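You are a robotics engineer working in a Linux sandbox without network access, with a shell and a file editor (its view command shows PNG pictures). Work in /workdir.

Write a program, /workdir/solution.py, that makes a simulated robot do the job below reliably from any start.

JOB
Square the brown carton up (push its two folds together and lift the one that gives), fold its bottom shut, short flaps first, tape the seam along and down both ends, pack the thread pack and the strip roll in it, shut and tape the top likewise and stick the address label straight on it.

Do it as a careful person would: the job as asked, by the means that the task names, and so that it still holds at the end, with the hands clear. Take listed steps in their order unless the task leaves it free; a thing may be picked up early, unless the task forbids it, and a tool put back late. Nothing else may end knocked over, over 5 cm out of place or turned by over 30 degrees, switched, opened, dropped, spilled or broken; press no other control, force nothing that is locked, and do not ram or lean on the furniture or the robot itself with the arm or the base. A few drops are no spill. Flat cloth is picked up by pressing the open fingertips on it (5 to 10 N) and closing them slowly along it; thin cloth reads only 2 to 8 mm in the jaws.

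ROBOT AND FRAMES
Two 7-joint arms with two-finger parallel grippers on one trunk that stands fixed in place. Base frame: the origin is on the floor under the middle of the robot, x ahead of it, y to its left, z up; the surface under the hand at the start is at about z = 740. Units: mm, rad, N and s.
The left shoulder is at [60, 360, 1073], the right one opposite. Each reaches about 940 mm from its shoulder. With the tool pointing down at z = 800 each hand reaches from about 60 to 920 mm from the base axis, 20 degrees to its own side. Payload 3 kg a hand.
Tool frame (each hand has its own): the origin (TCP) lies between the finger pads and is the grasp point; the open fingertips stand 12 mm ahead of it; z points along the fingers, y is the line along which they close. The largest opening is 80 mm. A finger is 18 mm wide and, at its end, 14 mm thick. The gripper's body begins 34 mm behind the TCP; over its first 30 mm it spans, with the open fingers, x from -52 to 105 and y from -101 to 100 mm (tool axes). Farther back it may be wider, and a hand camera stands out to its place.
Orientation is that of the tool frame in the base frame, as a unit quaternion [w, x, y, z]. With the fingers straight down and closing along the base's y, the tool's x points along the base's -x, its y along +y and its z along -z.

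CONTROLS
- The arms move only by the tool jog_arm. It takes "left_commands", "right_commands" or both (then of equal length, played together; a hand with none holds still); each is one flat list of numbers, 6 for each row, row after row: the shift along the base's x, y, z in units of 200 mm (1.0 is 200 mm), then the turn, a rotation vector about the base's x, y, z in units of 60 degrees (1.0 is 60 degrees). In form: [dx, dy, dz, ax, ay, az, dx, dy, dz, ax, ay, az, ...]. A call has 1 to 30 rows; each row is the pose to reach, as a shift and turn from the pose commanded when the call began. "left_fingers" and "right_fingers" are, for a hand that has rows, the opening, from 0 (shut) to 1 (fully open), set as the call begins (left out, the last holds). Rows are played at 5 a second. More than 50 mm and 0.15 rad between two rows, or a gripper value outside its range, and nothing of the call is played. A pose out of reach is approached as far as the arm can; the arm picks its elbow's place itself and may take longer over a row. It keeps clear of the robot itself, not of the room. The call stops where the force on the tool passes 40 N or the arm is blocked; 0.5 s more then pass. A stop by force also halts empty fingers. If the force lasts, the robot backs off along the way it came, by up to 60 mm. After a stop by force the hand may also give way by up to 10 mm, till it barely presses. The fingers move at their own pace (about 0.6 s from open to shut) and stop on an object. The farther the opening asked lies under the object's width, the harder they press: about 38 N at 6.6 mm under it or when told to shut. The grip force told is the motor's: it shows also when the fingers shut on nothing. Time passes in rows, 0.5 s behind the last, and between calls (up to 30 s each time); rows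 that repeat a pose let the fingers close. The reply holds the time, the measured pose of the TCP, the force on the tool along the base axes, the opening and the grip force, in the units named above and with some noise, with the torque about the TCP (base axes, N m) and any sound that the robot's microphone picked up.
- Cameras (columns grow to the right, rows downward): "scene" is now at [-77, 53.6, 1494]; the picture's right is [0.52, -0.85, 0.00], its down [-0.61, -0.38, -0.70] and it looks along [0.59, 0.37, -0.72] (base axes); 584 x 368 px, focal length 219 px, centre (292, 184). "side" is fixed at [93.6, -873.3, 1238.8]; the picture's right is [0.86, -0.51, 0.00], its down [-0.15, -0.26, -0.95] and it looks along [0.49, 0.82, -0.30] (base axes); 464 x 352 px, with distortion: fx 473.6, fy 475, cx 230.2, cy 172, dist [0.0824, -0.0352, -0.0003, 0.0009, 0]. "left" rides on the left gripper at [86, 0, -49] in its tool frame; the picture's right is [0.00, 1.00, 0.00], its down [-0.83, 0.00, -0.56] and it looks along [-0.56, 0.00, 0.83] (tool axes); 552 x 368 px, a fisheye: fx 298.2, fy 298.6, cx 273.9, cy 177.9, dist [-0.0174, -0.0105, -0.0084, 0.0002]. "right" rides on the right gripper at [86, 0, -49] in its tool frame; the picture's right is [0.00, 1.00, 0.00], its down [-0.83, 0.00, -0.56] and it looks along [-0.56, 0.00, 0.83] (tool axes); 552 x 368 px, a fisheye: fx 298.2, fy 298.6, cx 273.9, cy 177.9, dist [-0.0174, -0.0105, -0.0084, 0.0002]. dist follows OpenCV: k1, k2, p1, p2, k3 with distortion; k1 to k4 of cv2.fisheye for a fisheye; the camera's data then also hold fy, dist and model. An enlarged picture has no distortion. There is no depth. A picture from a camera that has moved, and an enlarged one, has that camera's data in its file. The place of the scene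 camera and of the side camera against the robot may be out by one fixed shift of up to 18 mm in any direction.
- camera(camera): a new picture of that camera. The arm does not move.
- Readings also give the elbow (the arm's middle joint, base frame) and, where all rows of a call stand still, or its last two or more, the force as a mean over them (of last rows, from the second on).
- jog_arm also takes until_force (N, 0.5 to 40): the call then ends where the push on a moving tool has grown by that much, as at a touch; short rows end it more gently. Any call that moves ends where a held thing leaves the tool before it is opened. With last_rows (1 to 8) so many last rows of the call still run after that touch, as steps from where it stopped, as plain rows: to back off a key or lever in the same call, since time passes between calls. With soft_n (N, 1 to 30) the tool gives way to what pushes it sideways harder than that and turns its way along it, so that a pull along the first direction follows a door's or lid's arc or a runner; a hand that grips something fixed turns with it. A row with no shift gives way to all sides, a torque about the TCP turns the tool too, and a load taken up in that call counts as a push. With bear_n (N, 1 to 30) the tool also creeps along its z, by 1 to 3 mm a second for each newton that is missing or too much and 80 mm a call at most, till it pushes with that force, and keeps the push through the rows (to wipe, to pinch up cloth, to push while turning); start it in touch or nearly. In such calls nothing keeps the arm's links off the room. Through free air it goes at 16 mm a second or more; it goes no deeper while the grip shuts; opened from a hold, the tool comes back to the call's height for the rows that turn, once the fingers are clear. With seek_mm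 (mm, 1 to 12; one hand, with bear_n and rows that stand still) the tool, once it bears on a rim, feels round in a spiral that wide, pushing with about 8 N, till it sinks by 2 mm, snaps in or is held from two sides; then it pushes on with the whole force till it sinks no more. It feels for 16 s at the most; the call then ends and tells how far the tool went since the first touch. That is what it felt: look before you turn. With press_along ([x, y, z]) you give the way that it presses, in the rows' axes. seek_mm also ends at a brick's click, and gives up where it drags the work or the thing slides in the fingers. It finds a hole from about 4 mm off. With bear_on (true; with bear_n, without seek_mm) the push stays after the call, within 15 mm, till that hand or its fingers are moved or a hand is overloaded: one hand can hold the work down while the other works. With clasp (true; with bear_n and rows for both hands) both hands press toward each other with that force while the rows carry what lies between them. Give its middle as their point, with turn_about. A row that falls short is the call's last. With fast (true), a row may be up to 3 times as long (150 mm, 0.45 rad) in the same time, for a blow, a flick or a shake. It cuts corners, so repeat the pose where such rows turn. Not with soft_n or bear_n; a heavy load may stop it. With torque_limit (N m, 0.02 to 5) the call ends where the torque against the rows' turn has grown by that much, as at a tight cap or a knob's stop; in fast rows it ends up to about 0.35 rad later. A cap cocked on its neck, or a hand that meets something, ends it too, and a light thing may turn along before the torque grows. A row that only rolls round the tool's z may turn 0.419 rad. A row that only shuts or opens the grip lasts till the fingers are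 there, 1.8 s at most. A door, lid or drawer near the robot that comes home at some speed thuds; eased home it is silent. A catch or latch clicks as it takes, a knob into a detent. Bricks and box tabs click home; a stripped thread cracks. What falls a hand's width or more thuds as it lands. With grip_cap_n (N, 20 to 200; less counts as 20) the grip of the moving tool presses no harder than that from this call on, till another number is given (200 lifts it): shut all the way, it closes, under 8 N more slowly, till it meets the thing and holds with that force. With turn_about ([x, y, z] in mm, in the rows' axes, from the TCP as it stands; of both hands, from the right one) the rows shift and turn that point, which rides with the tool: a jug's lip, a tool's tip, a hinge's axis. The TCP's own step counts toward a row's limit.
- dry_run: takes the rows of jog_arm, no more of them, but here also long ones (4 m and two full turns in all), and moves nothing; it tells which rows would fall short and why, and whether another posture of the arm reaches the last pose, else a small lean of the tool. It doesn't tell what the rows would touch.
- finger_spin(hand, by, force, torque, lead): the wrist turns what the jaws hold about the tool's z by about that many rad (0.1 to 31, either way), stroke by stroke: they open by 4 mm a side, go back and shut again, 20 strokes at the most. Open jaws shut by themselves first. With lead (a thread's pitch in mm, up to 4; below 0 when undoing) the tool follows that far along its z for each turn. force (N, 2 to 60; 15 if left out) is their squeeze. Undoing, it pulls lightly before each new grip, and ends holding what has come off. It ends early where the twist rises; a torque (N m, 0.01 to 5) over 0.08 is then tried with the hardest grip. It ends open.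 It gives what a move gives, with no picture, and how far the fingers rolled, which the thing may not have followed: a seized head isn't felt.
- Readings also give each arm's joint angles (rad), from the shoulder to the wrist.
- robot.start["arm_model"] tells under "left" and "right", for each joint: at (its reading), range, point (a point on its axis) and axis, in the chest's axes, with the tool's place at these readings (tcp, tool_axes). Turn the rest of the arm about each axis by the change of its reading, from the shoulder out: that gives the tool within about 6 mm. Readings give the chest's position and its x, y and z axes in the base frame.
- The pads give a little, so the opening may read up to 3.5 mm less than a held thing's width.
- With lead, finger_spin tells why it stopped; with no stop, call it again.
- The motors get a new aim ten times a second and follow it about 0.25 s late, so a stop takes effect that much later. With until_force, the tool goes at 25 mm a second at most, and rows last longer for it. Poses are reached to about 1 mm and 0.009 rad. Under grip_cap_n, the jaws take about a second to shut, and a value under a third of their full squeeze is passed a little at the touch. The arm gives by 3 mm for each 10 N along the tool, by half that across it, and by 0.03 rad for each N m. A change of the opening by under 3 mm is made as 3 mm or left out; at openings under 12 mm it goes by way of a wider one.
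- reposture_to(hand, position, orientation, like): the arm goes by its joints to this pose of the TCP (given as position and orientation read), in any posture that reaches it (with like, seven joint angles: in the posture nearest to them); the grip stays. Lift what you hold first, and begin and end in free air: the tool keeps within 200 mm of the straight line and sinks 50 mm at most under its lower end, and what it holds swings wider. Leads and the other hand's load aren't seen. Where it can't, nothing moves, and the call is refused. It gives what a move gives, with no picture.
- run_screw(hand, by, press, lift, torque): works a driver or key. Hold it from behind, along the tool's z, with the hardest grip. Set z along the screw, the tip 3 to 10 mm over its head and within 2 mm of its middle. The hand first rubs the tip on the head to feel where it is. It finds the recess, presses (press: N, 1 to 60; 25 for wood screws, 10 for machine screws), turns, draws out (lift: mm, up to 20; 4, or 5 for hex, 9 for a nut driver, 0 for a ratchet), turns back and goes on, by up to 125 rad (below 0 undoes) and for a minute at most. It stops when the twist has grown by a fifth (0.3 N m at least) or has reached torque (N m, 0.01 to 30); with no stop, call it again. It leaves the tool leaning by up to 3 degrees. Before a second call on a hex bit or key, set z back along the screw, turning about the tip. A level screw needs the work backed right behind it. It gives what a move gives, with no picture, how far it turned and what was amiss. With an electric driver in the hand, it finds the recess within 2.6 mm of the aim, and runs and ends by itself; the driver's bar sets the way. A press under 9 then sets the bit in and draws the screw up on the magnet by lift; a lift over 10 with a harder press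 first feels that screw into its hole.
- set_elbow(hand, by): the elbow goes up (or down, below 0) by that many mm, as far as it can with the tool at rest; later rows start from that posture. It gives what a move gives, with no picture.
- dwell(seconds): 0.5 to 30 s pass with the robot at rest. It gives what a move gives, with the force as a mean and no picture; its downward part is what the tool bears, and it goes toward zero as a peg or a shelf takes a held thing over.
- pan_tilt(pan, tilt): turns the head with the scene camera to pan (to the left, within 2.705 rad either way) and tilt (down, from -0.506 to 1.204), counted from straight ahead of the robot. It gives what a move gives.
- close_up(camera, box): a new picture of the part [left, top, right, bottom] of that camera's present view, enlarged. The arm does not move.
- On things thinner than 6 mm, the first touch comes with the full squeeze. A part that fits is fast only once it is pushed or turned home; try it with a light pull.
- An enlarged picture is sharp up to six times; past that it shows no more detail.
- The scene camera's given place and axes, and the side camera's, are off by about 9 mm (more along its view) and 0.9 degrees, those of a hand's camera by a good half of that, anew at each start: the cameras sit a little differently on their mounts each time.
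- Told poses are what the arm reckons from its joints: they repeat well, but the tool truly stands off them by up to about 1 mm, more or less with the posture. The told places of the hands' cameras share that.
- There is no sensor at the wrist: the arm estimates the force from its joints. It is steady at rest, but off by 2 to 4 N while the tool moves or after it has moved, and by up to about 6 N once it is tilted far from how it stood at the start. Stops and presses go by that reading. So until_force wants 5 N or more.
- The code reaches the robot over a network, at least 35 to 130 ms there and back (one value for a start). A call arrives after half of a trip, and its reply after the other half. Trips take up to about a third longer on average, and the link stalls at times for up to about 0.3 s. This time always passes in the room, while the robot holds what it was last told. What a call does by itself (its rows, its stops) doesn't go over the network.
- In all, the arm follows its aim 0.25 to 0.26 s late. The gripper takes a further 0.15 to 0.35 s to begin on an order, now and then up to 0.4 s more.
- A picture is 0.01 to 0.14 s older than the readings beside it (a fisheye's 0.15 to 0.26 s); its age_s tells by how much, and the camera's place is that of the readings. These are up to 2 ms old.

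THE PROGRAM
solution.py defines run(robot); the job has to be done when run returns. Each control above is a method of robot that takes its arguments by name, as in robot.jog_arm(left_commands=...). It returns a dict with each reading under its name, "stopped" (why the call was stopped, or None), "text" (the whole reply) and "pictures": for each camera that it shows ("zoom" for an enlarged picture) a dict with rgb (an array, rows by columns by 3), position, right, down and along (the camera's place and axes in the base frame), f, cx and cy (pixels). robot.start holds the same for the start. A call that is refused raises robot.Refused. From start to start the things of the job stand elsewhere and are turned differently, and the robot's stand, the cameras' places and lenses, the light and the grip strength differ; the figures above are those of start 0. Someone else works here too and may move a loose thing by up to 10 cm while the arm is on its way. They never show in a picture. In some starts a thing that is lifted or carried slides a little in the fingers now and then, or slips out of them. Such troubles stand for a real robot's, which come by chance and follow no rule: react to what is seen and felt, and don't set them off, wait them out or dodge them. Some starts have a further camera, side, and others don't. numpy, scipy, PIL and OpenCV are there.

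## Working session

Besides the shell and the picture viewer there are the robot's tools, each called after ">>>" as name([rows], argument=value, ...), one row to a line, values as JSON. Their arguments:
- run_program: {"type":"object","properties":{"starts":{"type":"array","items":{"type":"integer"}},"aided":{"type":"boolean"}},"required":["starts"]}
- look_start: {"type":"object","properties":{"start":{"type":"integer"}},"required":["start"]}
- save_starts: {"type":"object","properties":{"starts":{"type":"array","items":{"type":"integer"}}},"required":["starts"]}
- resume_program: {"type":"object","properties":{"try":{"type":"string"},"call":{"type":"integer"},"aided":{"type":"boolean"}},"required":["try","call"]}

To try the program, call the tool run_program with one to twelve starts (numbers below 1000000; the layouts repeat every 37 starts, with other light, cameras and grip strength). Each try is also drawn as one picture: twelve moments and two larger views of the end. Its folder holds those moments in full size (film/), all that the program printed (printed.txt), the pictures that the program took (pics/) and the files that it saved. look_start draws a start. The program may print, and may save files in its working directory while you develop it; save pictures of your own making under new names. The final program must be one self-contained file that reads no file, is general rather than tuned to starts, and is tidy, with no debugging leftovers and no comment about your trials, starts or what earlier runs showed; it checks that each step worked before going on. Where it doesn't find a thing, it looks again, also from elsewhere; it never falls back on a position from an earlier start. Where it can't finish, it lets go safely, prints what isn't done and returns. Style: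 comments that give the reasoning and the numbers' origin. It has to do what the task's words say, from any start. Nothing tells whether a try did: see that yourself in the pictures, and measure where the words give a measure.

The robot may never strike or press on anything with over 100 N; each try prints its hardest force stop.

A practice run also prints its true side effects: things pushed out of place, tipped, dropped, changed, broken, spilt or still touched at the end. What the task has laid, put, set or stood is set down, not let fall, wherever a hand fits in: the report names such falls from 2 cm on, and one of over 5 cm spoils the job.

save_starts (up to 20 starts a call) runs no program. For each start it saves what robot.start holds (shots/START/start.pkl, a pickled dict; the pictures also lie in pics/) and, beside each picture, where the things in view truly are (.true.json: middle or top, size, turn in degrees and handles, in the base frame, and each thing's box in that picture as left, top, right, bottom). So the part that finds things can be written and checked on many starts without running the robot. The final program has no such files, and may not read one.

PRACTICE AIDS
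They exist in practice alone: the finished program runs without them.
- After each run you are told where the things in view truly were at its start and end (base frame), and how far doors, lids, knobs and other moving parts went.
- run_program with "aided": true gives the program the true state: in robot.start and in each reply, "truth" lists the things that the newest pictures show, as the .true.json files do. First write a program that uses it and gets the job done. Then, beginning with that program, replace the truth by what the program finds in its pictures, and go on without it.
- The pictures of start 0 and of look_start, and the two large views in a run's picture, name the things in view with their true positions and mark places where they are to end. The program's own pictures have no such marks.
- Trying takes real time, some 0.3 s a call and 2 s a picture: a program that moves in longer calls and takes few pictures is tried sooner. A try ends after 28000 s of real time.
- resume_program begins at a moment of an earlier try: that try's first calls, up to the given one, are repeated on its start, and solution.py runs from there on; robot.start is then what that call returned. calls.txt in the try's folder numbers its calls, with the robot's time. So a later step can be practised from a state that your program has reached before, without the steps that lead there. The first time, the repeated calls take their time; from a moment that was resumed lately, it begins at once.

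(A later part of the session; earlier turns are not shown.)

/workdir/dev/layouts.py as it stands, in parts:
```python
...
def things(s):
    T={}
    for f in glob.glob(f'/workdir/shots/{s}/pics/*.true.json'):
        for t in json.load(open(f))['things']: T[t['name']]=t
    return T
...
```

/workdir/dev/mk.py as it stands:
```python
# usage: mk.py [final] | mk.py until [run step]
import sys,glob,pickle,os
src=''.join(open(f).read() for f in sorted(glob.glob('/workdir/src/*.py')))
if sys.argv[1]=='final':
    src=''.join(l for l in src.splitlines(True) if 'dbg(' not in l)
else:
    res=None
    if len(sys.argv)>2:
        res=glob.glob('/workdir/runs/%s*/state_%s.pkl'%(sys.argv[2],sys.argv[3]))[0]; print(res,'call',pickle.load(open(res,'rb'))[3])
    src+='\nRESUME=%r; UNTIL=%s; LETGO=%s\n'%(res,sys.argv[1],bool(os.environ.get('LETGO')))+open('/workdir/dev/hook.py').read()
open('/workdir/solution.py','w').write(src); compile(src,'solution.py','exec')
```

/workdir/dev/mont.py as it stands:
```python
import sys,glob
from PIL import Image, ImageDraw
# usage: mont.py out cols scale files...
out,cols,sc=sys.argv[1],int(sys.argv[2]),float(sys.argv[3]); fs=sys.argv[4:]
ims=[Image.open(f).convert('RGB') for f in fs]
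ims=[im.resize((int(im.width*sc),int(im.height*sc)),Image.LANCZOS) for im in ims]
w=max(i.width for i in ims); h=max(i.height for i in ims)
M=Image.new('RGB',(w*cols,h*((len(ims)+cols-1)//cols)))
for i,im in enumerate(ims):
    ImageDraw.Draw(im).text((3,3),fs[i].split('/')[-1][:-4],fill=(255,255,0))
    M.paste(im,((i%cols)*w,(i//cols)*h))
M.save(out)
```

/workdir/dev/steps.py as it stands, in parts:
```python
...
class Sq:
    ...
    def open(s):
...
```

>>> run_program(starts=[15], aided=true)

```text
start 15: the program crashed; ended at 30 s after 27 calls; force stops 0; side effects: none; picture: runs/058_start15/film.png
truly, at the start (base frame, mm): brown carton middle [565.0, 38.0, 742.0], turned -90.0 degrees; thread pack middle [479.0, 334.0, 765.0], turned -77.0 degrees; brown carton inside top [525.0, 38.0, 813.0], turned -90.0 degrees; strip roll middle [562.0, 255.0, 765.0], turned -103.0 degrees; address label middle [686.0, 255.0, 815.0], turned -78.0 degrees; brown carton back bottom flap middle [483.0, -102.0, 751.0], turned to 0.0 degrees (shut 90.0, open 0.0); brown carton back wall middle [565.0, -102.0, 751.0], turned to 178.0 degrees (shut 90.0, open 0.0); brown carton right bottom flap middle [487.0, -132.0, 744.0], turned to -0.0 degrees (shut 90.0, open 0.0); brown carton right wall middle [565.0, -132.0, 744.0], turned to 2.0 degrees (shut 90.0, open 0.0); brown carton back top flap middle [646.0, -102.0, 751.0], turned to 0.0 degrees (shut 90.0, open 0.0); brown carton right top flap middle [642.0, -132.0, 744.0], turned to -0.0 degrees (shut 90.0, open 0.0); brown carton front bottom flap middle [483.0, 38.0, 742.0], turned to 0.0 degrees (shut 90.0, open 0.0); carton leaflet middle [782.0, -50.0, 873.0], turned -92.0 degrees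; brown carton left bottom flap middle [487.0, 68.0, 748.0], turned to 0.0 degrees (shut 90.0, open 0.0); brown carton left wall middle [565.0, 68.0, 748.0], turned to 2.0 degrees (shut 90.0, open 0.0); brown carton front top flap middle [646.0, 38.0, 742.0], turned to 0.0 degrees (shut 90.0, open 0.0)
truly, at the end (base frame, mm): brown carton middle [565.0, 38.0, 742.0], turned -90.0 degrees; thread pack middle [479.0, 334.0, 765.0], turned -77.0 degrees; brown carton inside top [525.0, 38.0, 813.0], turned -90.0 degrees; strip roll middle [562.0, 255.0, 765.0], turned -103.0 degrees; address label middle [686.0, 255.0, 815.0], turned -78.0 degrees; brown carton right bottom flap middle [487.0, -132.0, 744.0], turned to -0.0 degrees (shut 90.0, open 0.0); orange border strip middle [562.0, -610.0, 751.0], turned -91.0 degrees; brown carton back bottom flap middle [483.0, -102.0, 751.0], turned to 0.0 degrees (shut 90.0, open 0.0); brown carton right wall middle [565.0, -132.0, 744.0], turned to 2.0 degrees (shut 90.0, open 0.0)
truly, parts that move: brown carton back bottom flap turns from 90 (shut) to 0 (open) degrees: 0 at the start, 0 to 0 on the way, 0 at the end; brown carton back wall turns from 90 (shut) to 0 (open) degrees: 178 at the start, 178 to 178 on the way, 178 at the end; brown carton right bottom flap turns from 90 (shut) to 0 (open) degrees: -0 at the start, -0 to -0 on the way, -0 at the end; brown carton right wall turns from 90 (shut) to 0 (open) degrees: 2 at the start, 2 to 2 on the way, 2 at the end; brown carton back top flap turns from 90 (shut) to 0 (open) degrees: 0 at the start, 0 to 0 on the way, 0 at the end; brown carton right top flap turns from 90 (shut) to 0 (open) degrees: -0 at the start, -0 to -0 on the way, -0 at the end;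 brown carton front bottom flap turns from 90 (shut) to 0 (open) degrees: 0 at the start, 0 to 0 on the way, 0 at the end; brown carton left bottom flap turns from 90 (shut) to 0 (open) degrees: 0 at the start, 0 to 0 on the way, 0 at the end
STEP 0 draw the flat carton to the work place @ 0 t=0 ey 0
  #5 survey carton [578. -33.   0.] 0.90923667 || C [565.0, 38.0, 742.0] y-90.0 t0 bbf:0 rbf:0 rw:2
  #5 survey thread pack [494. 339. -80.] 0.7374403 || C [565.0, 38.0, 742.0] y-90.0 t0 bbf:0 rbf:0 rw:2
  #5 survey strip roll [581. 261.   0.] 0.43444318 || C [565.0, 38.0, 742.0] y-90.0 t0 bbf:0 rbf:0 rw:2
  #5 survey tape gun [ 707. -393.  -10.] 0.7694141 || C [565.0, 38.0, 742.0] y-90.0 t0 bbf:0 rbf:0 rw:2
  #5 survey address label [704. 258.  10.] 0.8679466 || C [565.0, 38.0, 742.0] y-90.0 t0 bbf:0 rbf:0 rw:2
  #9 edge 0.0 wall 604.0 || bbf:0 rbf:0 rw:2
  #11 spot tape gun [ 706.3 -388.1   -5.2] share 0.96 err [11.3  0.2  0.8]
  #15 spot address label None share 0.45 
  #20 survey address label [704. 255.  10.] 0.86687636 || C [565.0, 38.0, 742.0] y-90.0 t0 bbf:0 rbf:0 rw:2
  #22 spot address label None share 0.31 
Traceback (most recent call last):
  File "solution.py", line 1292, in run
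    step()
    ~~~~^^
  File "solution.py", line 822, in lay_out
    obstacles = footprint(GUN_BODY, [gun]) | footprint(FEEDER, [self.find(LABEL)])
                                                                ~~~~~~~~~^^^^^^^
  File "solution.py", line 620, in find
    self.survey([thing], again=attempt > 1)
    ~~~~~~~~~~~^^^^^^^^^^^^^^^^^^^^^^^^^^^^
  File "solution.py", line 586, in survey
    self.arms.move(pair((vec(560, 280, 1180), None)))
                   ~~~~^^^^^^^^^^^^^^^^^^^^^^^^^^^^^
  File "solution.py", line 305, in pair
    return {LEFT: pose, RIGHT: mirrored(pose)}
                               ~~~~~~~~^^^^^^
  File "solution.py", line 301, in mirrored
    return flip @ pose[0], flip @ pose[1] @ flip
                           ~~~~~^~~~~~~~~
ValueError: matmul: Input operand 1 does not have enough dimensions (has 0, gufunc core with signature (n?,k),(k,m?)->(n?,m?) requires 1)
```

```bash
cd /workdir; cat > dev/p.sh <<'E'
cd /workdir; for R in $(ls -d runs/* | grep "$(ls runs | tail -1 | cut -c1-4)"); do echo "== $R"; grep -v "^  *\^\|^  *~" $R/printed.txt | grep -E "${1:-.}" | cut -c1-${2:-230}; done
E
sh dev/p.sh
```

```text
== runs/058_start15
STEP 0 draw the flat carton to the work place @ 0 t=0 ey 0
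  #5 survey carton [578. -33.   0.] 0.90923667 || C [565.0, 38.0, 742.0] y-90.0 t0 bbf:0 rbf:0 rw:2
  #5 survey thread pack [494. 339. -80.] 0.7374403 || C [565.0, 38.0, 742.0] y-90.0 t0 bbf:0 rbf:0 rw:2
  #5 survey strip roll [581. 261.   0.] 0.43444318 || C [565.0, 38.0, 742.0] y-90.0 t0 bbf:0 rbf:0 rw:2
  #5 survey tape gun [ 707. -393.  -10.] 0.7694141 || C [565.0, 38.0, 742.0] y-90.0 t0 bbf:0 rbf:0 rw:2
  #5 survey address label [704. 258.  10.] 0.8679466 || C [565.0, 38.0, 742.0] y-90.0 t0 bbf:0 rbf:0 rw:2
  #9 edge 0.0 wall 604.0 || bbf:0 rbf:0 rw:2
  #11 spot tape gun [ 706.3 -388.1   -5.2] share 0.96 err [11.3  0.2  0.8]
  #15 spot address label None share 0.45 
  #20 survey address label [704. 255.  10.] 0.86687636 || C [565.0, 38.0, 742.0] y-90.0 t0 bbf:0 rbf:0 rw:2
  #22 spot address label None share 0.31 
Traceback (most recent call last):
  File "solution.py", line 1292, in run
    step()
  File "solution.py", line 822, in lay_out
    obstacles = footprint(GUN_BODY, [gun]) | footprint(FEEDER, [self.find(LABEL)])
  File "solution.py", line 620, in find
    self.survey([thing], again=attempt > 1)
  File "solution.py", line 586, in survey
    self.arms.move(pair((vec(560, 280, 1180), None)))
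  File "solution.py", line 305, in pair
    return {LEFT: pose, RIGHT: mirrored(pose)}
  File "solution.py", line 301, in mirrored
    return flip @ pose[0], flip @ pose[1] @ flip
ValueError: matmul: Input operand 1 does not have enough dimensions (has 0, gufunc core with signature (n?,k),(k,m?)->(n?,m?) requires 1)
```

```bash
cd /workdir; R=runs/058_start15; ls $R; python3 dev/mont.py dev/m.png 2 1.5 $R/fit_011.png $R/fit_015.png $R/pics/009_left.png $R/fit_022.png
```

```text
calls.txt
film
film.png
fit_011.png
fit_015.png
fit_022.png
log.jsonl
pics
printed.txt
solution.py
state_0.pklTraceback (most recent call last):
  File "/workdir/dev/mont.py", line 5, in <module>
    ims=[Image.open(f).convert('RGB') for f in fs]
         ~~~~~~~~~~^^^
    fp = builtins.open(filename, "rb")
FileNotFoundError: [Errno 2] No such file or directory: 'runs/058_start15/pics/009_left.png'
```

View /workdir/dev/m.png

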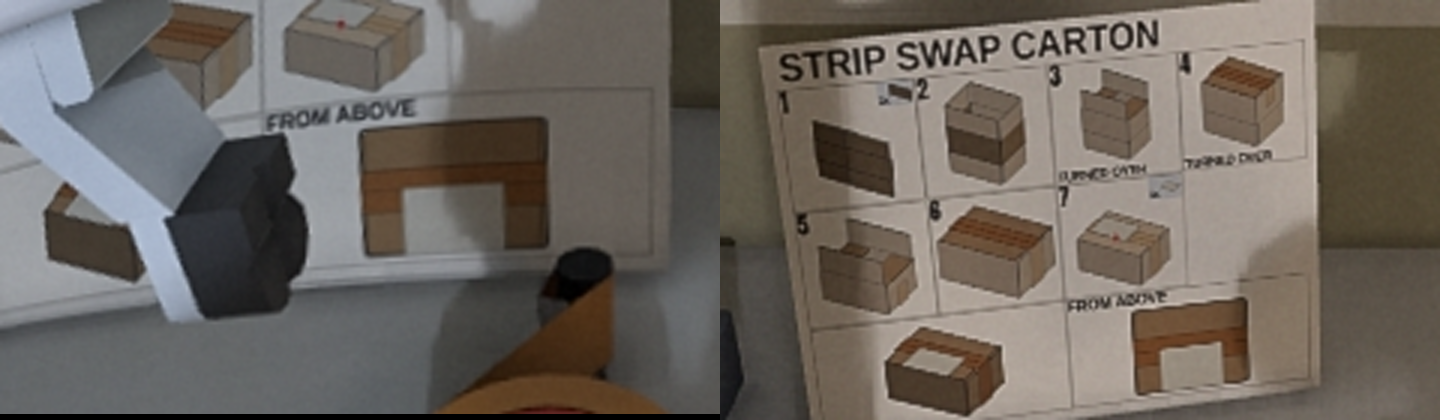

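```bash
cd /workdir; R=runs/058_start15; ls $R/pics/*png; python3 dev/mont.py dev/m.png 2 1.4 $R/fit_011.png $R/fit_015.png $(ls $R/pics/0[01][^0]_left.png | head -1) $R/fit_022.png
```

```text
runs/058_start15/pics/000_left.png
runs/058_start15/pics/000_right.png
runs/058_start15/pics/000_scene.png
runs/058_start15/pics/000_side.png
runs/058_start15/pics/006_scene.png
runs/058_start15/pics/007_right.png
runs/058_start15/pics/010_left.png
runs/058_start15/pics/013_right.png
runs/058_start15/pics/018_left.png
runs/058_start15/pics/024_scene.png
runs/058_start15/pics/026_left.png
runs/058_start15/pics/032_scene.png
```

View /workdir/dev/m.png

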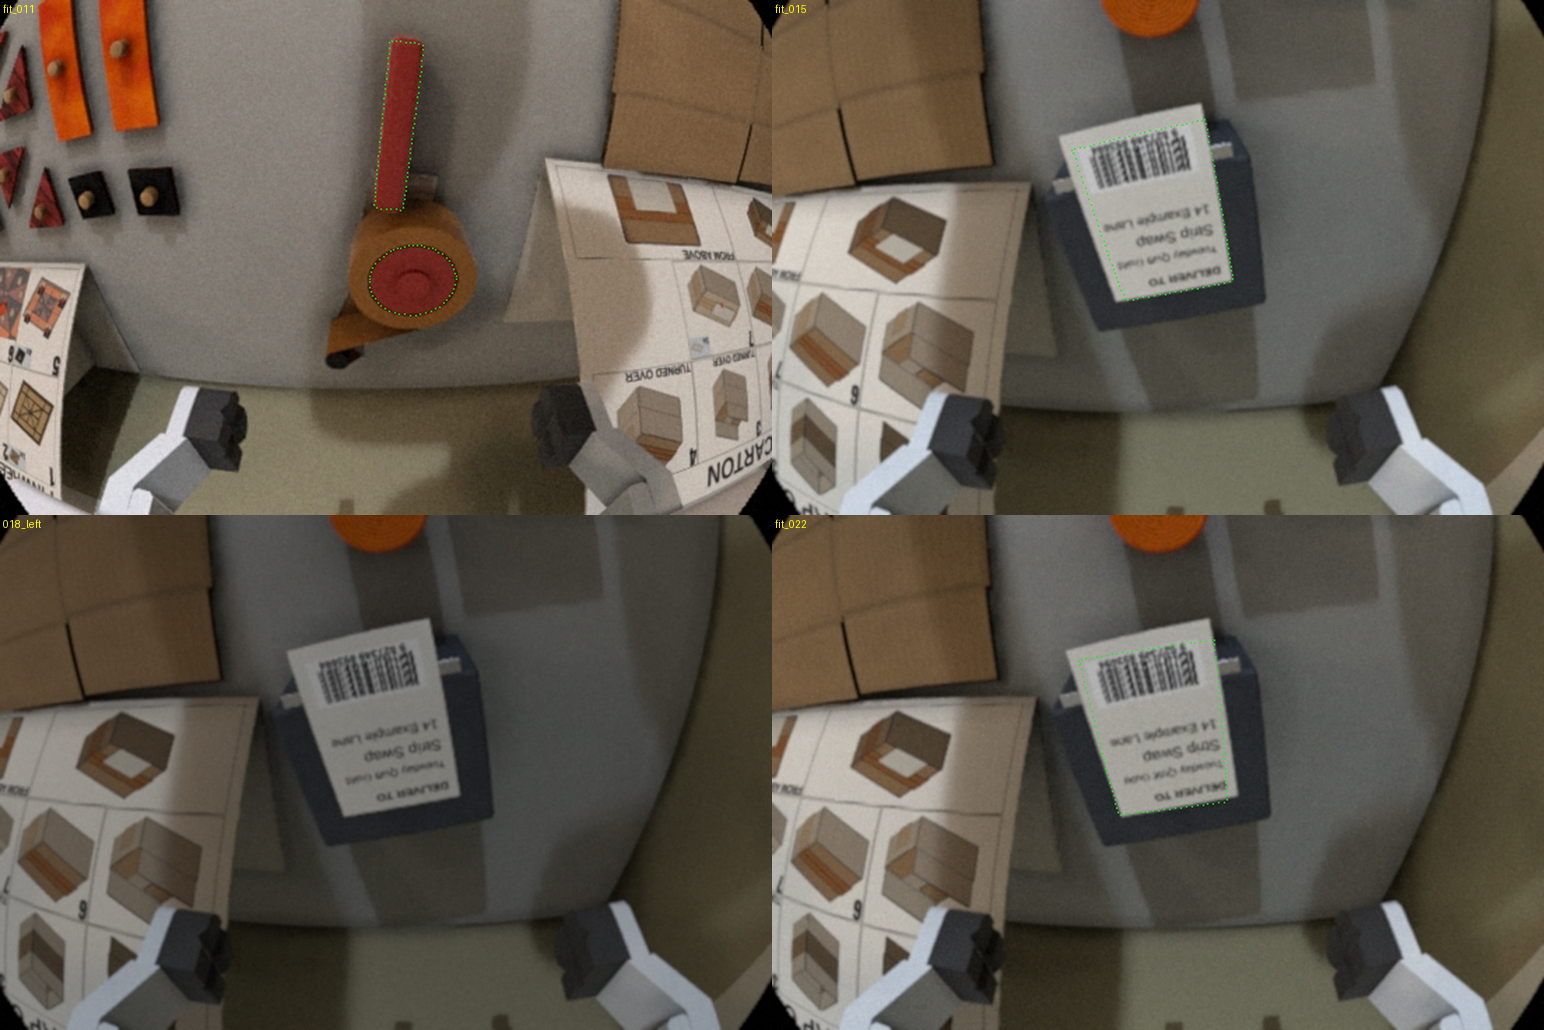

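```bash
cd /workdir; python3 - <<'E'
import sys,json; sys.path.insert(0,'dev')
from layouts import things
import collections
c=collections.Counter()
for s in range(37):
    for n,t in things(s).items():
        if 'size' in t and n in('address label','label feeder','thread pack','strip roll','red tape gun','brown carton'): c[n,tuple(t['size']),tuple(t.get('foot_top_z',()))]+=1
for k,v in sorted(c.items()): print(k,v)
for l in open('runs/058_start15/log.jsonl'):
    d=json.loads(l)
    if 9<=d['n']<=22: print(d['n'],d['name'],d['r']['clock'] if 'clock' in d['r'] else '',d['r'].get('left_position'),d['r'].get('right_position'),[ (t['centre'],t['yaw'],t['size']) for t in d['r'].get('truth',[]) if t['name'] in('address label',)][:1])
E
cat runs/058_start15/pics/018_left.json; cat runs/058_start15/calls.txt | head -20
```

```text
('address label', (76.0, 114.0, 0.0), (814.0, 816.0)) 37
('brown carton', (200.0, 91.0, 4.0), (740.0, 743.0)) 26
('label feeder', (120.0, 118.0, 75.0), (740.0, 815.0)) 13
('red tape gun', (307.0, 125.0, 58.0), (740.0, 798.0)) 15
('strip roll', (54.0, 54.0, 51.0), (740.0, 791.0)) 37
('thread pack', (105.0, 38.0, 50.0), (740.0, 790.0)) 37
9 camera  None None [([686.0, 255.0, 815.0], -78.0, [76.0, 114.0, 0.0])]
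10 jog_arm 10.5 [379.5, 249.9, 1230.2] [647.5, -393.0, 1015.0] [([686.0, 255.0, 815.0], -78.0, [76.0, 114.0, 0.0])]
11 camera  None None [([686.0, 255.0, 815.0], -78.0, [76.0, 114.0, 0.0])]
12 jog_arm 11.8 [380.0, 249.8, 1229.7] [646.8, -392.9, 1080.1] [([686.0, 255.0, 815.0], -78.0, [76.0, 114.0, 0.0])]
13 reposture_to 13.9 [379.9, 249.7, 1229.6] [400.0, -379.9, 1080.2] [([686.0, 255.0, 815.0], -78.0, [76.0, 114.0, 0.0])]
14 jog_arm 16.5 [652.9, 257.9, 985.7] [399.6, -380.1, 1080.3] [([686.0, 255.0, 815.0], -78.0, [76.0, 114.0, 0.0])]
15 camera  None None [([686.0, 255.0, 815.0], -78.0, [76.0, 114.0, 0.0])]
16 pan_tilt 17.8 [654.2, 257.8, 984.4] [400.0, -379.9, 1080.2] [([686.0, 255.0, 815.0], -78.0, [76.0, 114.0, 0.0])]
17 jog_arm 19.0 [653.7, 258.0, 1079.8] [400.1, -379.9, 1080.2] [([686.0, 255.0, 815.0], -78.0, [76.0, 114.0, 0.0])]
18 reposture_to 21.1 [399.4, 379.8, 1080.0] [399.9, -379.9, 1080.3] [([686.0, 255.0, 815.0], -78.0, [76.0, 114.0, 0.0])]
19 reposture_to 21.9 [399.9, 380.2, 1080.1] [400.0, -380.0, 1080.2] [([686.0, 255.0, 815.0], -78.0, [76.0, 114.0, 0.0])]
20 camera  None None [([686.0, 255.0, 815.0], -78.0, [76.0, 114.0, 0.0])]
21 jog_arm 24.3 [654.4, 255.2, 985.5] [399.7, -379.9, 1080.3] [([686.0, 255.0, 815.0], -78.0, [76.0, 114.0, 0.0])]
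22 camera  None None [([686.0, 255.0, 815.0], -78.0, [76.0, 114.0, 0.0])]
{"position": [567.2, 258.1, 1034.8], "right": [0.0014, 1.0, -0.0016], "down": [0.8277, -0.0003, 0.5612], "along": [0.5612, -0.0021, -0.8277], "f": 298.2, "cx": 273.9, "cy": 177.9, "fy": 298.6, "dist": [-0.0174, -0.0105, -0.0084, 0.0002], "model": "fisheye", "age_s": 0.214}1 1.3 s pan_tilt
2 2.3 s jog_arm
3 3.5 s reposture_to
4 5.4 s reposture_to
5 5.5 s camera
6 6.0 s camera
7 7.0 s jog_arm
8 8.4 s jog_arm
9 8.5 s camera
10 10.5 s jog_arm
11 10.6 s camera
12 11.8 s jog_arm
13 13.9 s reposture_to
14 16.5 s jog_arm
15 16.6 s camera
16 17.8 s pan_tilt
17 19.0 s jog_arm
18 21.1 s reposture_to
19 21.9 s reposture_to
20 22.0 s camera
```

```bash
cd /workdir; wc -l src/*.py dev/hook.py dev/mk.py; cat src/a_geom.py src/b_vision.py
```

```text
   59 src/a_geom.py
  186 src/b_vision.py
   49 src/c_things.py
  197 src/d_arms.py
   41 src/e_plan.py
  687 src/f_job.py
   77 dev/hook.py
   11 dev/mk.py
 1307 total
import cv2
import numpy as np
from scipy.spatial.transform import Rotation

# Lengths are in mm and angles in degrees throughout, except for joint angles (rad).
TABLE = 740.0
X, Y, Z = np.eye(3)
LEFT, RIGHT = "left", "right"
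SIDES = ((LEFT, 1), (RIGHT, -1))


class Trouble(Exception):
    """A step that did not work."""


# ---------------------------------------------------------------- geometry

def vec(*values):
    return np.array(values, float)


def unit(v):
    return np.asarray(v, float) / np.linalg.norm(v)


def sin(angle):
    return np.sin(np.radians(angle))


def cos(angle):
    return np.cos(np.radians(angle))


def wrap(angle, period=360):
    return (angle + period / 2) % period - period / 2


def rot(axis, angle):
    return Rotation.from_rotvec(unit(axis) * np.radians(angle)).as_matrix()


def down(yaw=0):
    """Fingers straight down; at yaw 0 they close along y and the camera is on the robot's side."""
    return rot(Z, yaw) @ np.diag([-1.0, 1.0, -1.0])


def placed(points, place):
    """Points given in a thing's own axes, for the thing at place = (x, y, yaw)."""
    c, s = cos(place[2]), sin(place[2])
    return np.asarray(points, float) @ vec([c, s, 0], [-s, c, 0], [0, 0, 1]) + vec(place[0], place[1], 0)


def block(xs, ys, zs):
    return np.array([(x, y, z) for x in xs for y in ys for z in zs], float)


def drum(x, y, radius, zs):
    return np.array([(x + radius * cos(a), y + radius * sin(a), z) for a in range(0, 360, 15) for z in zs])


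# ---------------------------------------------------------------- seeing

class Camera:
    """What is learnt about one camera: the table's tint in it, and the error of its mount."""

    def __init__(self):
        self.tint = None
        self.mount = np.zeros(6)    # shift (mm) and turn (degrees) in the camera's own axes


class View:
    """A picture, with its colours counted from the grey of the table, which takes out the cast."""

    def __init__(self, picture, camera, opening=None):
        self.data, self.camera = picture, camera
        self.position = vec(*picture["position"])
        self.axes = np.column_stack([picture[k] for k in ("right", "down", "along")])
        rgb = cv2.GaussianBlur(picture["rgb"].astype(np.float32), (0, 0), 0.8) + 4    # 4 calms black
        red, green, blue = np.log(rgb).transpose(2, 0, 1)
        rows, columns = np.indices(red.shape)
        self.usable = np.ones(red.shape, np.float32)
        if opening is not None:     # a hand's picture has black corners, and its fingers from row 245 on
            aside = np.abs(columns - picture["cx"])
            self.usable[(rows > 245) & ((aside > 1.1 * opening) | (rows > 320))] = 0
            self.usable[np.hypot(aside, rows - picture["cy"]) > 290] = 0
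        colours = np.dstack([red - green, blue - green, np.log(rgb.mean(2))])
        top = self.from_above(np.dstack([colours, self.usable]), grid((340, 900), (-450, 450), 8), TABLE)
        table = top[top[..., 3] > 0.99][:, :3]
        if camera.tint is None:
            camera.tint = np.median(table[:, :2], axis=0)
        grey = table[np.abs(table[:, :2] - camera.tint).max(1) < 0.12, 2]
        level = np.median(grey if len(grey) > 50 else colours[..., 2])
        self.red, self.blue, self.light = (colours - (*camera.tint, level)).astype(np.float32).transpose(2, 0, 1)

    def seen_from(self, points):
        """Points in the camera's axes."""
        mount = self.camera.mount
        return ((points - self.position) @ self.axes - mount[:3]) @ Rotation.from_rotvec(
            np.radians(mount[3:])).as_matrix()

    def pixels(self, points):
        x, y, z = np.moveaxis(self.seen_from(points), -1, 0)
        d = self.data
        if d.get("model") == "fisheye":
            r = np.hypot(x, y) + 1e-9
            t = np.minimum(np.arctan2(r, z), 1.3)
            scale = t * np.polyval([*d["dist"][::-1], 1], t * t) / r
        else:
            scale = 1 / np.maximum(z, 1)
        return np.stack([d["cx"] + d["f"] * x * scale, d["cy"] + d.get("fy", d["f"]) * y * scale], -1)

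    def from_above(self, image, cells, height):
        """The image as it lies on a level plane; zero where the camera doesn't see."""
        return sample(image, self.pixels(np.dstack([cells, np.full(cells.shape[:2], height)])))

    def likeness(self, colour):
        """From -1 (not that colour) to 1; 0 where the picture can't tell."""
        return np.clip(np.min(colour(self), axis=0), -1, 1) * self.usable


def grid(xs, ys, pitch):
    return np.dstack(np.meshgrid(np.arange(*xs, pitch), np.arange(*ys, pitch), indexing="ij")).astype(float)


def sample(image, pixels):
    pixels = np.clip(pixels, -9, 9999).astype(np.float32)
    return cv2.remap(image.astype(np.float32), pixels[..., 0], pixels[..., 1], cv2.INTER_LINEAR)


# Each limit lies about half way between the thing's (red, blue) and what surrounds it: table (0, 0),
# card (0.2, -0.3), the gun's red (0.95, -0.1), its tape (0.37, -0.65), pack (0.7, 0.55), roll (0.7, -1.5).
def brown(v):
    return (v.red - 0.10) / 0.05, (v.red - v.blue - 0.27) / 0.1, (0.55 - v.red) / 0.05


def red(v):
    return (v.red + 0.35 * v.blue - 0.50) / 0.1, (0.25 - v.blue) / 0.1, (v.blue + 0.7) / 0.1


def purple(v):
    return (v.red - 0.30) / 0.1, (v.blue - 0.22) / 0.1


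def orange(v):
    return (v.red - 0.42) / 0.1, (-0.65 - v.blue) / 0.1


def white(v):
    """The label against its feeder (0.35 and -0.9 in light), with the print wiped out."""
    return (cv2.morphologyEx(v.light, cv2.MORPH_CLOSE, np.ones((5, 5))) + 0.2) / 0.15,


def search(view, colour, solids, around, reach, yaws):
    """Slides the thing's silhouette over a top view: the place that is most its colour inside and least
    so in a rim around. Gives that place and a mark that is 1 for a perfect match."""
    pitch = 3
    height = np.mean([s[:, 2].mean() for s in solids])
    half = int(2 * np.abs(np.vstack(solids)[:, :2]).max() / pitch) + 12
    pad = reach + half * pitch
    cells = grid(*[(c - p, c + p) for c, p in zip(around[:2], np.broadcast_to(pad, 2))], pitch)
    top = view.from_above(view.likeness(colour), cells, height)
    eye, best = view.position, (None, -np.inf)
    for yaw in yaws:
        inside = np.zeros((2 * half + 1,) * 2, np.uint8)
        for solid in solids:
            rays = placed(solid, (*around[:2], yaw)) - eye
            flat = (eye + rays * (height - eye[2]) / rays[:, 2:])[:, :2] - around[:2]
            cv2.fillConvexPoly(inside, cv2.convexHull(np.rint(flat[:, ::-1] / pitch + half).astype(np.int32)), 1)
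        rim = cv2.dilate(inside, np.ones((9, 9))) - inside
        marks = cv2.matchTemplate(top, np.float32(inside / inside.sum() - rim / rim.sum()) / 2, cv2.TM_CCORR)
        i, j = np.unravel_index(marks.argmax(), marks.shape)
        if marks[i, j] > best[1]:
            best = vec(*cells[i + half, j + half], yaw), marks[i, j]
    return best


def outline(view, solids):
    """Points on the silhouette of several convex solids, as weights on their stacked corners, with the
    silhouette's outward direction in the picture."""
    corners = np.vstack(solids)
    local = view.seen_from(corners)
    flat = local[:, :2] / np.maximum(local[:, 2:], 1)
    hulls, first = [], 0
    for solid in solids:
        hulls.append(first + cv2.convexHull(np.float32(flat[first:first + len(solid)] * 1000),
                                            returnPoints=False)[:, 0])
        first += len(solid)
    start, end = np.concatenate(hulls), np.concatenate([np.roll(h, -1) for h in hulls])
    count = np.ceil(np.linalg.norm(flat[end] - flat[start], axis=1) * view.data["f"] / 4).astype(int).clip(1, 80)
    share = np.concatenate([(np.arange(n) + 0.5) / n for n in count])[:, None]
    start, end = np.repeat(start, count), np.repeat(end, count)
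    weights = np.eye(len(corners))[start] * (1 - share) + np.eye(len(corners))[end] * share

    def outward(along):
        return along[:, ::-1] * (1, -1) / (np.linalg.norm(along, axis=1, keepdims=True) + 1e-12)

    points = weights @ local
    beyond = points[:, :2] / np.maximum(points[:, 2:], 1) + outward(flat[end] - flat[start]) * 3 / view.data["f"]
    free = points[:, 2] > 20
    for hull in hulls:
        normals = outward(flat[np.roll(hull, -1)] - flat[hull])
        free &= (beyond @ normals.T - (flat[hull] * normals).sum(1)).max(1) > 0
    points = weights @ corners
    normals = outward(view.pixels(points + 0.01 * (corners[end] - corners[start])) - view.pixels(points))
    free &= sample(view.usable, view.pixels(points)[None])[0] > 0.99
    return weights[free], normals[free]


def fit(views, colour, shape, guess, doubt, spans=(16, 12, 8, 5, 4, 4)):
    """Bends the numbers in `guess` till the silhouette of shape(numbers) lies on the colour's edges in all
    views; `doubt` is how far each may be off. Gives them and the share of the outline that matches."""
    maps = [view.likeness(colour) for view in views]
    numbers, doubt, share = np.array(guess, float), np.array(doubt, float), 0.0
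    for span in spans:
        solids, edges, total = shape(numbers), [], 0
        offsets = np.arange(-span, span + 0.1, 0.25)
        for view, likeness in zip(views, maps):
            weights, normals = outline(view, solids)
            if len(weights):
                pixels = view.pixels(weights @ np.vstack(solids))
                # Summed up from inside to outside, the likeness peaks on the edge.
                sums = sample(likeness, pixels[:, None] + normals[:, None] * offsets[:, None]).cumsum(1)
                found = (sums.max(1) - sums[:, 0] > 3) & (sums.max(1) - sums[:, -1] > 3)
                target = (pixels * normals).sum(1) + offsets[sums.argmax(1)] + 0.125
                edges.append((view, weights[found], normals[found], target[found]))
                total += len(weights)

        def misses(values):
            corners = np.vstack(shape(values))
            return np.concatenate([(v.pixels(w @ corners) * n).sum(1) - t for v, w, n, t in edges] or [[]])

        for _ in range(3):
            miss = misses(numbers)
            slopes = np.column_stack([(misses(numbers + 0.01 * e) - miss) / 0.01 for e in np.eye(len(numbers))])
            # Neighbouring points err alike, so each counts a tenth; far-off ones count less still.
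            trust = 0.1 / (1 + (miss / (span / 4)) ** 2)
            numbers = numbers - np.linalg.solve(slopes.T * trust @ slopes + np.diag(doubt ** -2),
                                                slopes.T * trust @ miss + (numbers - guess) / doubt ** 2)
        share = (np.abs(misses(numbers)) < 2).sum() / max(total, 30)
    return numbers, share


def rigid(solids):
    return lambda place: [placed(s, place) for s in solids]
```

```bash
cd /workdir; cat src/c_things.py src/d_arms.py
```

```text
# ---------------------------------------------------------------- the things

class Thing:
    """What to look for: its colour, its shape (z from the floor), how it may be turned, and the hand that
    looks at it from `back` before and `above` over it."""

    def __init__(self, name, colour, solids, yaws, hand, back, above):
        self.name, self.colour, self.solids, self.yaws = name, colour, solids, yaws
        self.hand, self.back = hand, back
        self.top = max(s[:, 2].max() for s in solids)
        self.look_height = self.top + above


# At yaw 0 the flat carton's folds lie left and right, and its bottom flaps point at the robot. It has
# two layers, each a long wall (200, flaps out to 116) and a short one (140, flaps out to 112).
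FLAT = Thing("carton", brown, [block((-116, 116), (-170, 30), (749, 752.5)), block((-112, 112), (30, 170), (744, 749)),
                               block((-116, 116), (-30, 170), (740, 743.5)), block((-112, 112), (-170, -30), (742, 746))],
             range(-90, 90, 5), LEFT, 114, 290)
PACK = Thing("thread pack", purple, [block((-52.5, 52.5), (-19, 19), (740, 790))], range(-90, 90, 10), LEFT, 35, 190)
ROLL = Thing("strip roll", orange, [drum(0, 0, 27, (740, 756)), drum(0, 0, 27, (775, 791))], [0], LEFT, 35, 190)
# The gun's red parts, handle and hub, about the place where the handle is gripped.
GUN = Thing("tape gun", red, [block((-115.5, 9.5), (-11, 11), (757, 781)), drum(69, 26, 36, (793, 795))],
            range(-90, 90, 5), RIGHT, 60, 220)
LABEL = Thing("address label", white, [block((-57, 57), (-38, 38), (814.5, 815))], range(-60, 61, 5), LEFT, 50, 170)
GUN_BODY = [block((-116, 10), (-11, 11), (740, 781)), drum(69, 26, 57, (740, 798)), block((60, 192), (-52, 0), (740, 798))]
FEEDER = [block((-57, 86), (-60, 60), (740, 815))]

HALF_LONG, HALF_WIDE = 103.5, 73.5      # the squared carton's outside; the card is 3.5 thick
LONG_HINGE, SHORT_HINGE, FLAP = 46, 42, 70      # hinges from the middle of the walls, and a flap's length
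ON_FLAPS, ON_BOTTOM = 856.0, 787.75     # height of that middle, bottom up on open flaps and upright


def standing(middle, place, flaps):
    """The carton with its seam along its own x, and its upper flaps (two short, two long) at these
    angles: 0 is upright and 90 shut."""
    solids = [block((-HALF_LONG, HALF_LONG), (-HALF_WIDE, HALF_WIDE), (TABLE, middle + LONG_HINGE))]
    for angle, way in zip(flaps, (0, 180, 90, 270)):
        out, half, hinge = (101.75, 68, SHORT_HINGE) if way % 180 == 0 else (71.75, 100, LONG_HINGE)
        flap = block((-1.75, 1.75), (-half, half), (0, FLAP)) @ rot(Y, angle) + vec(out, 0, middle + hinge)
        solids.append(placed(flap, (0, 0, way)))
    return [placed(s, place) for s in solids]


def tube(place, angle):
    """The opened carton on its front wall, the side walls at this angle to the table."""
    foot = block((-114, 114), (-HALF_LONG, HALF_LONG), (TABLE,))
    return [placed(np.vstack([foot, foot + vec(0, -140 * cos(angle), 7 + 140 * sin(angle))]), place)]


# ---------------------------------------------------------------- moving

def mirrored(pose):
    """The right hand's twin of a pose of the left hand."""
    flip = np.diag([1.0, -1.0, 1.0])
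    return flip @ pose[0], flip @ pose[1] @ flip


def pair(pose):
    return {LEFT: pose, RIGHT: mirrored(pose)}


class Arms:
    """The robot's controls in terms of poses: (position, rotation matrix), either of which may be None
    to keep it. With `at`, poses are given in the axes of a thing that stands at that place."""

    def __init__(self, robot):
        self.robot, self.now, self.heard = robot, dict(robot.start), ""
        self.aim = {hand: self.pose(hand) for hand, _ in SIDES}

    def call(self, name, **arguments):
        reply = getattr(self.robot, name)(**arguments)
        self.now.update(reply)
        self.heard += "".join(line for line in reply["text"].splitlines() if line.startswith("heard"))
        return reply

    def pose(self, hand):
        w, x, y, z = self.now[hand + "_orientation"]
        return vec(*self.now[hand + "_position"]), Rotation.from_quat([x, y, z, w]).as_matrix()

    def opening(self, hand):
        return self.now[hand + "_opening"]

    def force(self, hand):
        return vec(*self.now[hand + "_force"])

    @staticmethod
    def absolute(pose, at, last):
        return (last[0] if pose[0] is None else placed(pose[0], at),
                last[1] if pose[1] is None else rot(Z, at[2]) @ pose[1])

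    def move(self, *waypoints, at=(0, 0, 0), step=40, turn=8, hold=0, fingers=None, **options):
        """Moves straight through the waypoints ({hand: pose}) by at most `step` and `turn` a row, and
        waits `hold` rows. True if a touch that was asked for ended it."""
        hands = [hand for hand, _ in SIDES if any(hand in w for w in waypoints)]
        rows = [{hand: self.aim[hand] for hand in hands}]
        for waypoint in waypoints:
            ways = {}
            for hand, (p, r) in rows[-1].items():
                to_p, to_r = self.absolute(waypoint.get(hand, (None, None)), at, (p, r))
                ways[hand] = p, r, to_p - p, Rotation.from_matrix(to_r @ r.T).as_rotvec()
            count = max(1, int(np.ceil(max(max(np.linalg.norm(shift) / step, np.degrees(np.linalg.norm(spin)) / turn)
                                           for _, _, shift, spin in ways.values()) - 1e-6)))
            rows += [{hand: (p + shift * k, Rotation.from_rotvec(spin * k).as_matrix() @ r)
                      for hand, (p, r, shift, spin) in ways.items()} for k in np.arange(1, count + 1) / count]
        rows = rows[1:] + rows[-1:] * hold
        if fingers is not None:
            options.update({hand + "_fingers": min(fingers / 80, 1) for hand in hands})
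        for part in np.array_split(np.array(rows), np.ceil(len(rows) / 30)):
            for hand in hands:
                p0, r0 = self.aim[hand]
                options[hand + "_commands"] = [float(v) for p, r in (row[hand] for row in part) for v in (
                    *(p - p0) / 200, *Rotation.from_matrix(r @ r0.T).as_rotvec() / (np.pi / 3))]
            reply = self.call("jog_arm", **options)
            self.aim.update(part[-1])
            if reply["stopped"]:
                self.aim = {hand: self.pose(hand) for hand, _ in SIDES}
                if "as much as was asked" in reply["stopped"]:
                    return True
                raise Trouble(reply["stopped"])
            for hand in hands:
                if "out of reach" in reply["text"] and np.linalg.norm(self.pose(hand)[0] - self.aim[hand][0]) > 5:
                    self.aim[hand] = self.pose(hand)
                    raise Trouble(f"the {hand} hand doesn't reach its pose")
        return False

    def go(self, hand, *poses, **options):
        return self.move(*({hand: pose} for pose in poses), **options)

    def shift(self, hands, by, **options):
        return self.move({hand: (self.aim[hand][0] + by, None) for hand in hands}, **options)

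    def rise(self, hands, height):
        ways = {hand: (vec(*self.aim[hand][0][:2], height), None) for hand in hands if self.aim[hand][0][2] < height - 1}
        if ways:
            self.move(ways)

    def grip(self, hand, opening, **options):
        self.go(hand, (None, None), fingers=opening, hold=4, **options)
        return self.opening(hand)

    def swing(self, hand, pose, like, at=(0, 0, 0)):
        """Goes by the joints, into the posture nearest to `like`."""
        position, turn = self.aim[hand] = self.absolute(pose, at, self.aim[hand])
        x, y, z, w = Rotation.from_matrix(turn).as_quat().tolist()
        reply = self.call("reposture_to", hand=hand, position=position.tolist(), orientation=[w, x, y, z], like=like)
        if reply["stopped"]:
            self.aim = {hand: self.pose(hand) for hand, _ in SIDES}
            raise Trouble(reply["stopped"])


# Postures (the same numbers serve either arm). All keep the elbow in, as there is a wall on the left.
UPRIGHT = [0.0, -0.2, 0.0, 2.3, 0.0, 1.0, 0.0]
LOOKING = [-0.5, -0.3, 0.0, 2.3, 0.0, 1.2, -2.1]
CLASPING = [0.18, 0.3, 0.01, 2.6, 1.97, 1.18, -0.59]
TIPPING = [0.14, 0.44, -0.03, 2.5, 2.0, 1.5, -1.4]
FOLDING = [0.1, 0.4, 0.0, 2.4, 1.6, 1.3, 0.3]
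TAPING = [0.45, 1.0, -0.4, 1.3, 2.0, 1.57, 1.4]
PEELING = [-0.06, 0.64, 0.33, 1.9, -2.04, 0.69, 0.45]
REST = pair((vec(400, 380, 1080), down()))      # out of the head's view of the table


# ---------------------------------------------------------------- poses of the hands at the carton
# A fingertip ends 12 beyond the TCP and is 18 wide, hence the 12s and 9s.

def from_hinge(angle, across, height):
    """A point of the carton's cross-section while it is pushed open, from the left hinge of its bottom
    wall. The right fold stays over one spot, so that wall slides to the right."""
    return vec(0, 170 - 140 * (1 - cos(min(angle, 90))) - across, TABLE + 3.5 + height)


def pusher(angle, press, lift, lean):
    """The left hand against the foot of the left wall, leaning away so that the wall misses its body."""
    finger, side = vec(sin(lean), -cos(lean)), vec(cos(lean), sin(lean))
    height = -2.5 + 12 * cos(lean) + 9 * sin(lean)
    tip, body = vec(0, height) + 9 * side + 12 * finger, vec(0, height) + 50 * side - 45 * finger
    by_tip = -tip[0] - 3.5 * sin(angle) - np.tan(np.radians(lean)) * min(tip[1], 0)
    by_body = (vec(-sin(angle), cos(angle)) @ body - 3.5) / sin(angle)
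    return from_hinge(angle, min(by_tip, by_body) + press, height + lift), rot(X, -lean) @ down(-90)


def lifter(angle, press, lift):
    """The right hand against the right fold, which rises as the carton opens."""
    return from_hinge(angle, 209 + 140 * cos(angle) + 3.5 * sin(angle) - press,
                      4 + 140 * sin(angle) - 3.5 * cos(angle) + lift), down(90)


def bender(angle, press, gap):
    """The right hand astride that fold, 50 open: one fingertip on the top wall, one at the side wall."""
    square, lean = min(angle, 90), np.interp(angle, (100, 125), (15, 0))
    height = 140 * sin(square) + 3.5 + gap - 50 * sin(15)
    fold = vec(200 + 140 * cos(square) + 3.5 * sin(square), 140 * sin(square) - 3.5 * cos(square))
    across = max(fold[0] - (fold[1] - height) * np.tan(np.radians(15)), 200 + (3.5 + height * cos(square)) / sin(square))
    upper = (vec(across - press, height) + 50 * vec(-cos(15), sin(15))
             + 140 * vec(cos(angle) - cos(square), sin(angle) - sin(square)))
    tcp = upper - 25 * vec(-cos(lean), sin(lean)) + 12 * vec(sin(lean), cos(lean))
    return from_hinge(angle, *tcp), rot(X, lean) @ down()


def slanted(out, height, slant):
    """Both hands from the sides, fingertips at this place, `slant` off the vertical, cameras on top."""
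    turn = rot(X, -slant) @ down(90)
    return pair((vec(0, out, height) - 12 * turn[:, 2], turn))


def at_long_flaps(middle, out, up, slant):
    return slanted(71.75 + out, middle + LONG_HINGE + up, slant)


def spreading(angle):
    """Fingertips (out, up from the hinge), slanted by 45, that bend a long flap outward by this angle:
    first the finger's side leads the flap's edge, then its tip takes over, 50 from the hinge."""
    along, normal = vec(sin(angle), cos(angle)), vec(-cos(angle), sin(angle))
    if angle < 45:
        return (FLAP * along + 1.75 * normal - np.interp(angle, (0, 45), (13, 20)) * vec(sin(45), cos(45))
                - 9 * vec(cos(45), -sin(45)))
    return 50 * along + (1.75 + 9 * cos(angle - 45)) * normal


def folding(angle, reach=50):
    """Fingertips, slanted by 70, that hold a long flap at this angle from outside."""
    along, normal = vec(-sin(angle), cos(angle)), vec(cos(angle), sin(angle))
    if angle < -70:
        return FLAP * along + 1.75 * normal - (FLAP - reach) * vec(sin(70), cos(70)) + 9 * vec(cos(70), -sin(70))
    return reach * along + (1.75 + 9 * abs(cos(angle + 70))) * normal


def peeling(skew):
    """Fingers that dip by 38 towards the label's end, `skew` off its length, closing on its faces."""
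    ahead, up = rot(Y, 38) @ X, rot(Y, 38) @ Z
    finger = rot(up, skew) @ ahead
    return np.column_stack([np.cross(up, finger), up, finger])


ROLLER = (178.0, 37.5)      # the gun's roller from the grip: along the handle, and across it


def gun_pose(roller, lean, length=ROLLER[0], force=np.zeros(3)):
    """The right hand's pose that puts the gun's roller there, the handle leaning towards the robot by
    `lean`. Arm and grip give by 0.3 mm/N and 0.04 rad/N m, so the pose lies deeper by what `force` takes."""
    handle = vec(sin(lean), 0, -cos(lean))
    turn = np.column_stack([-handle, np.cross(-Y, handle), Y])
    lever = -turn @ vec(length, ROLLER[1], 0)
    return (roller - lever - 0.3 * force,
            Rotation.from_rotvec(-0.04 * np.cross(lever, force) / 1000).as_matrix() @ turn)
```

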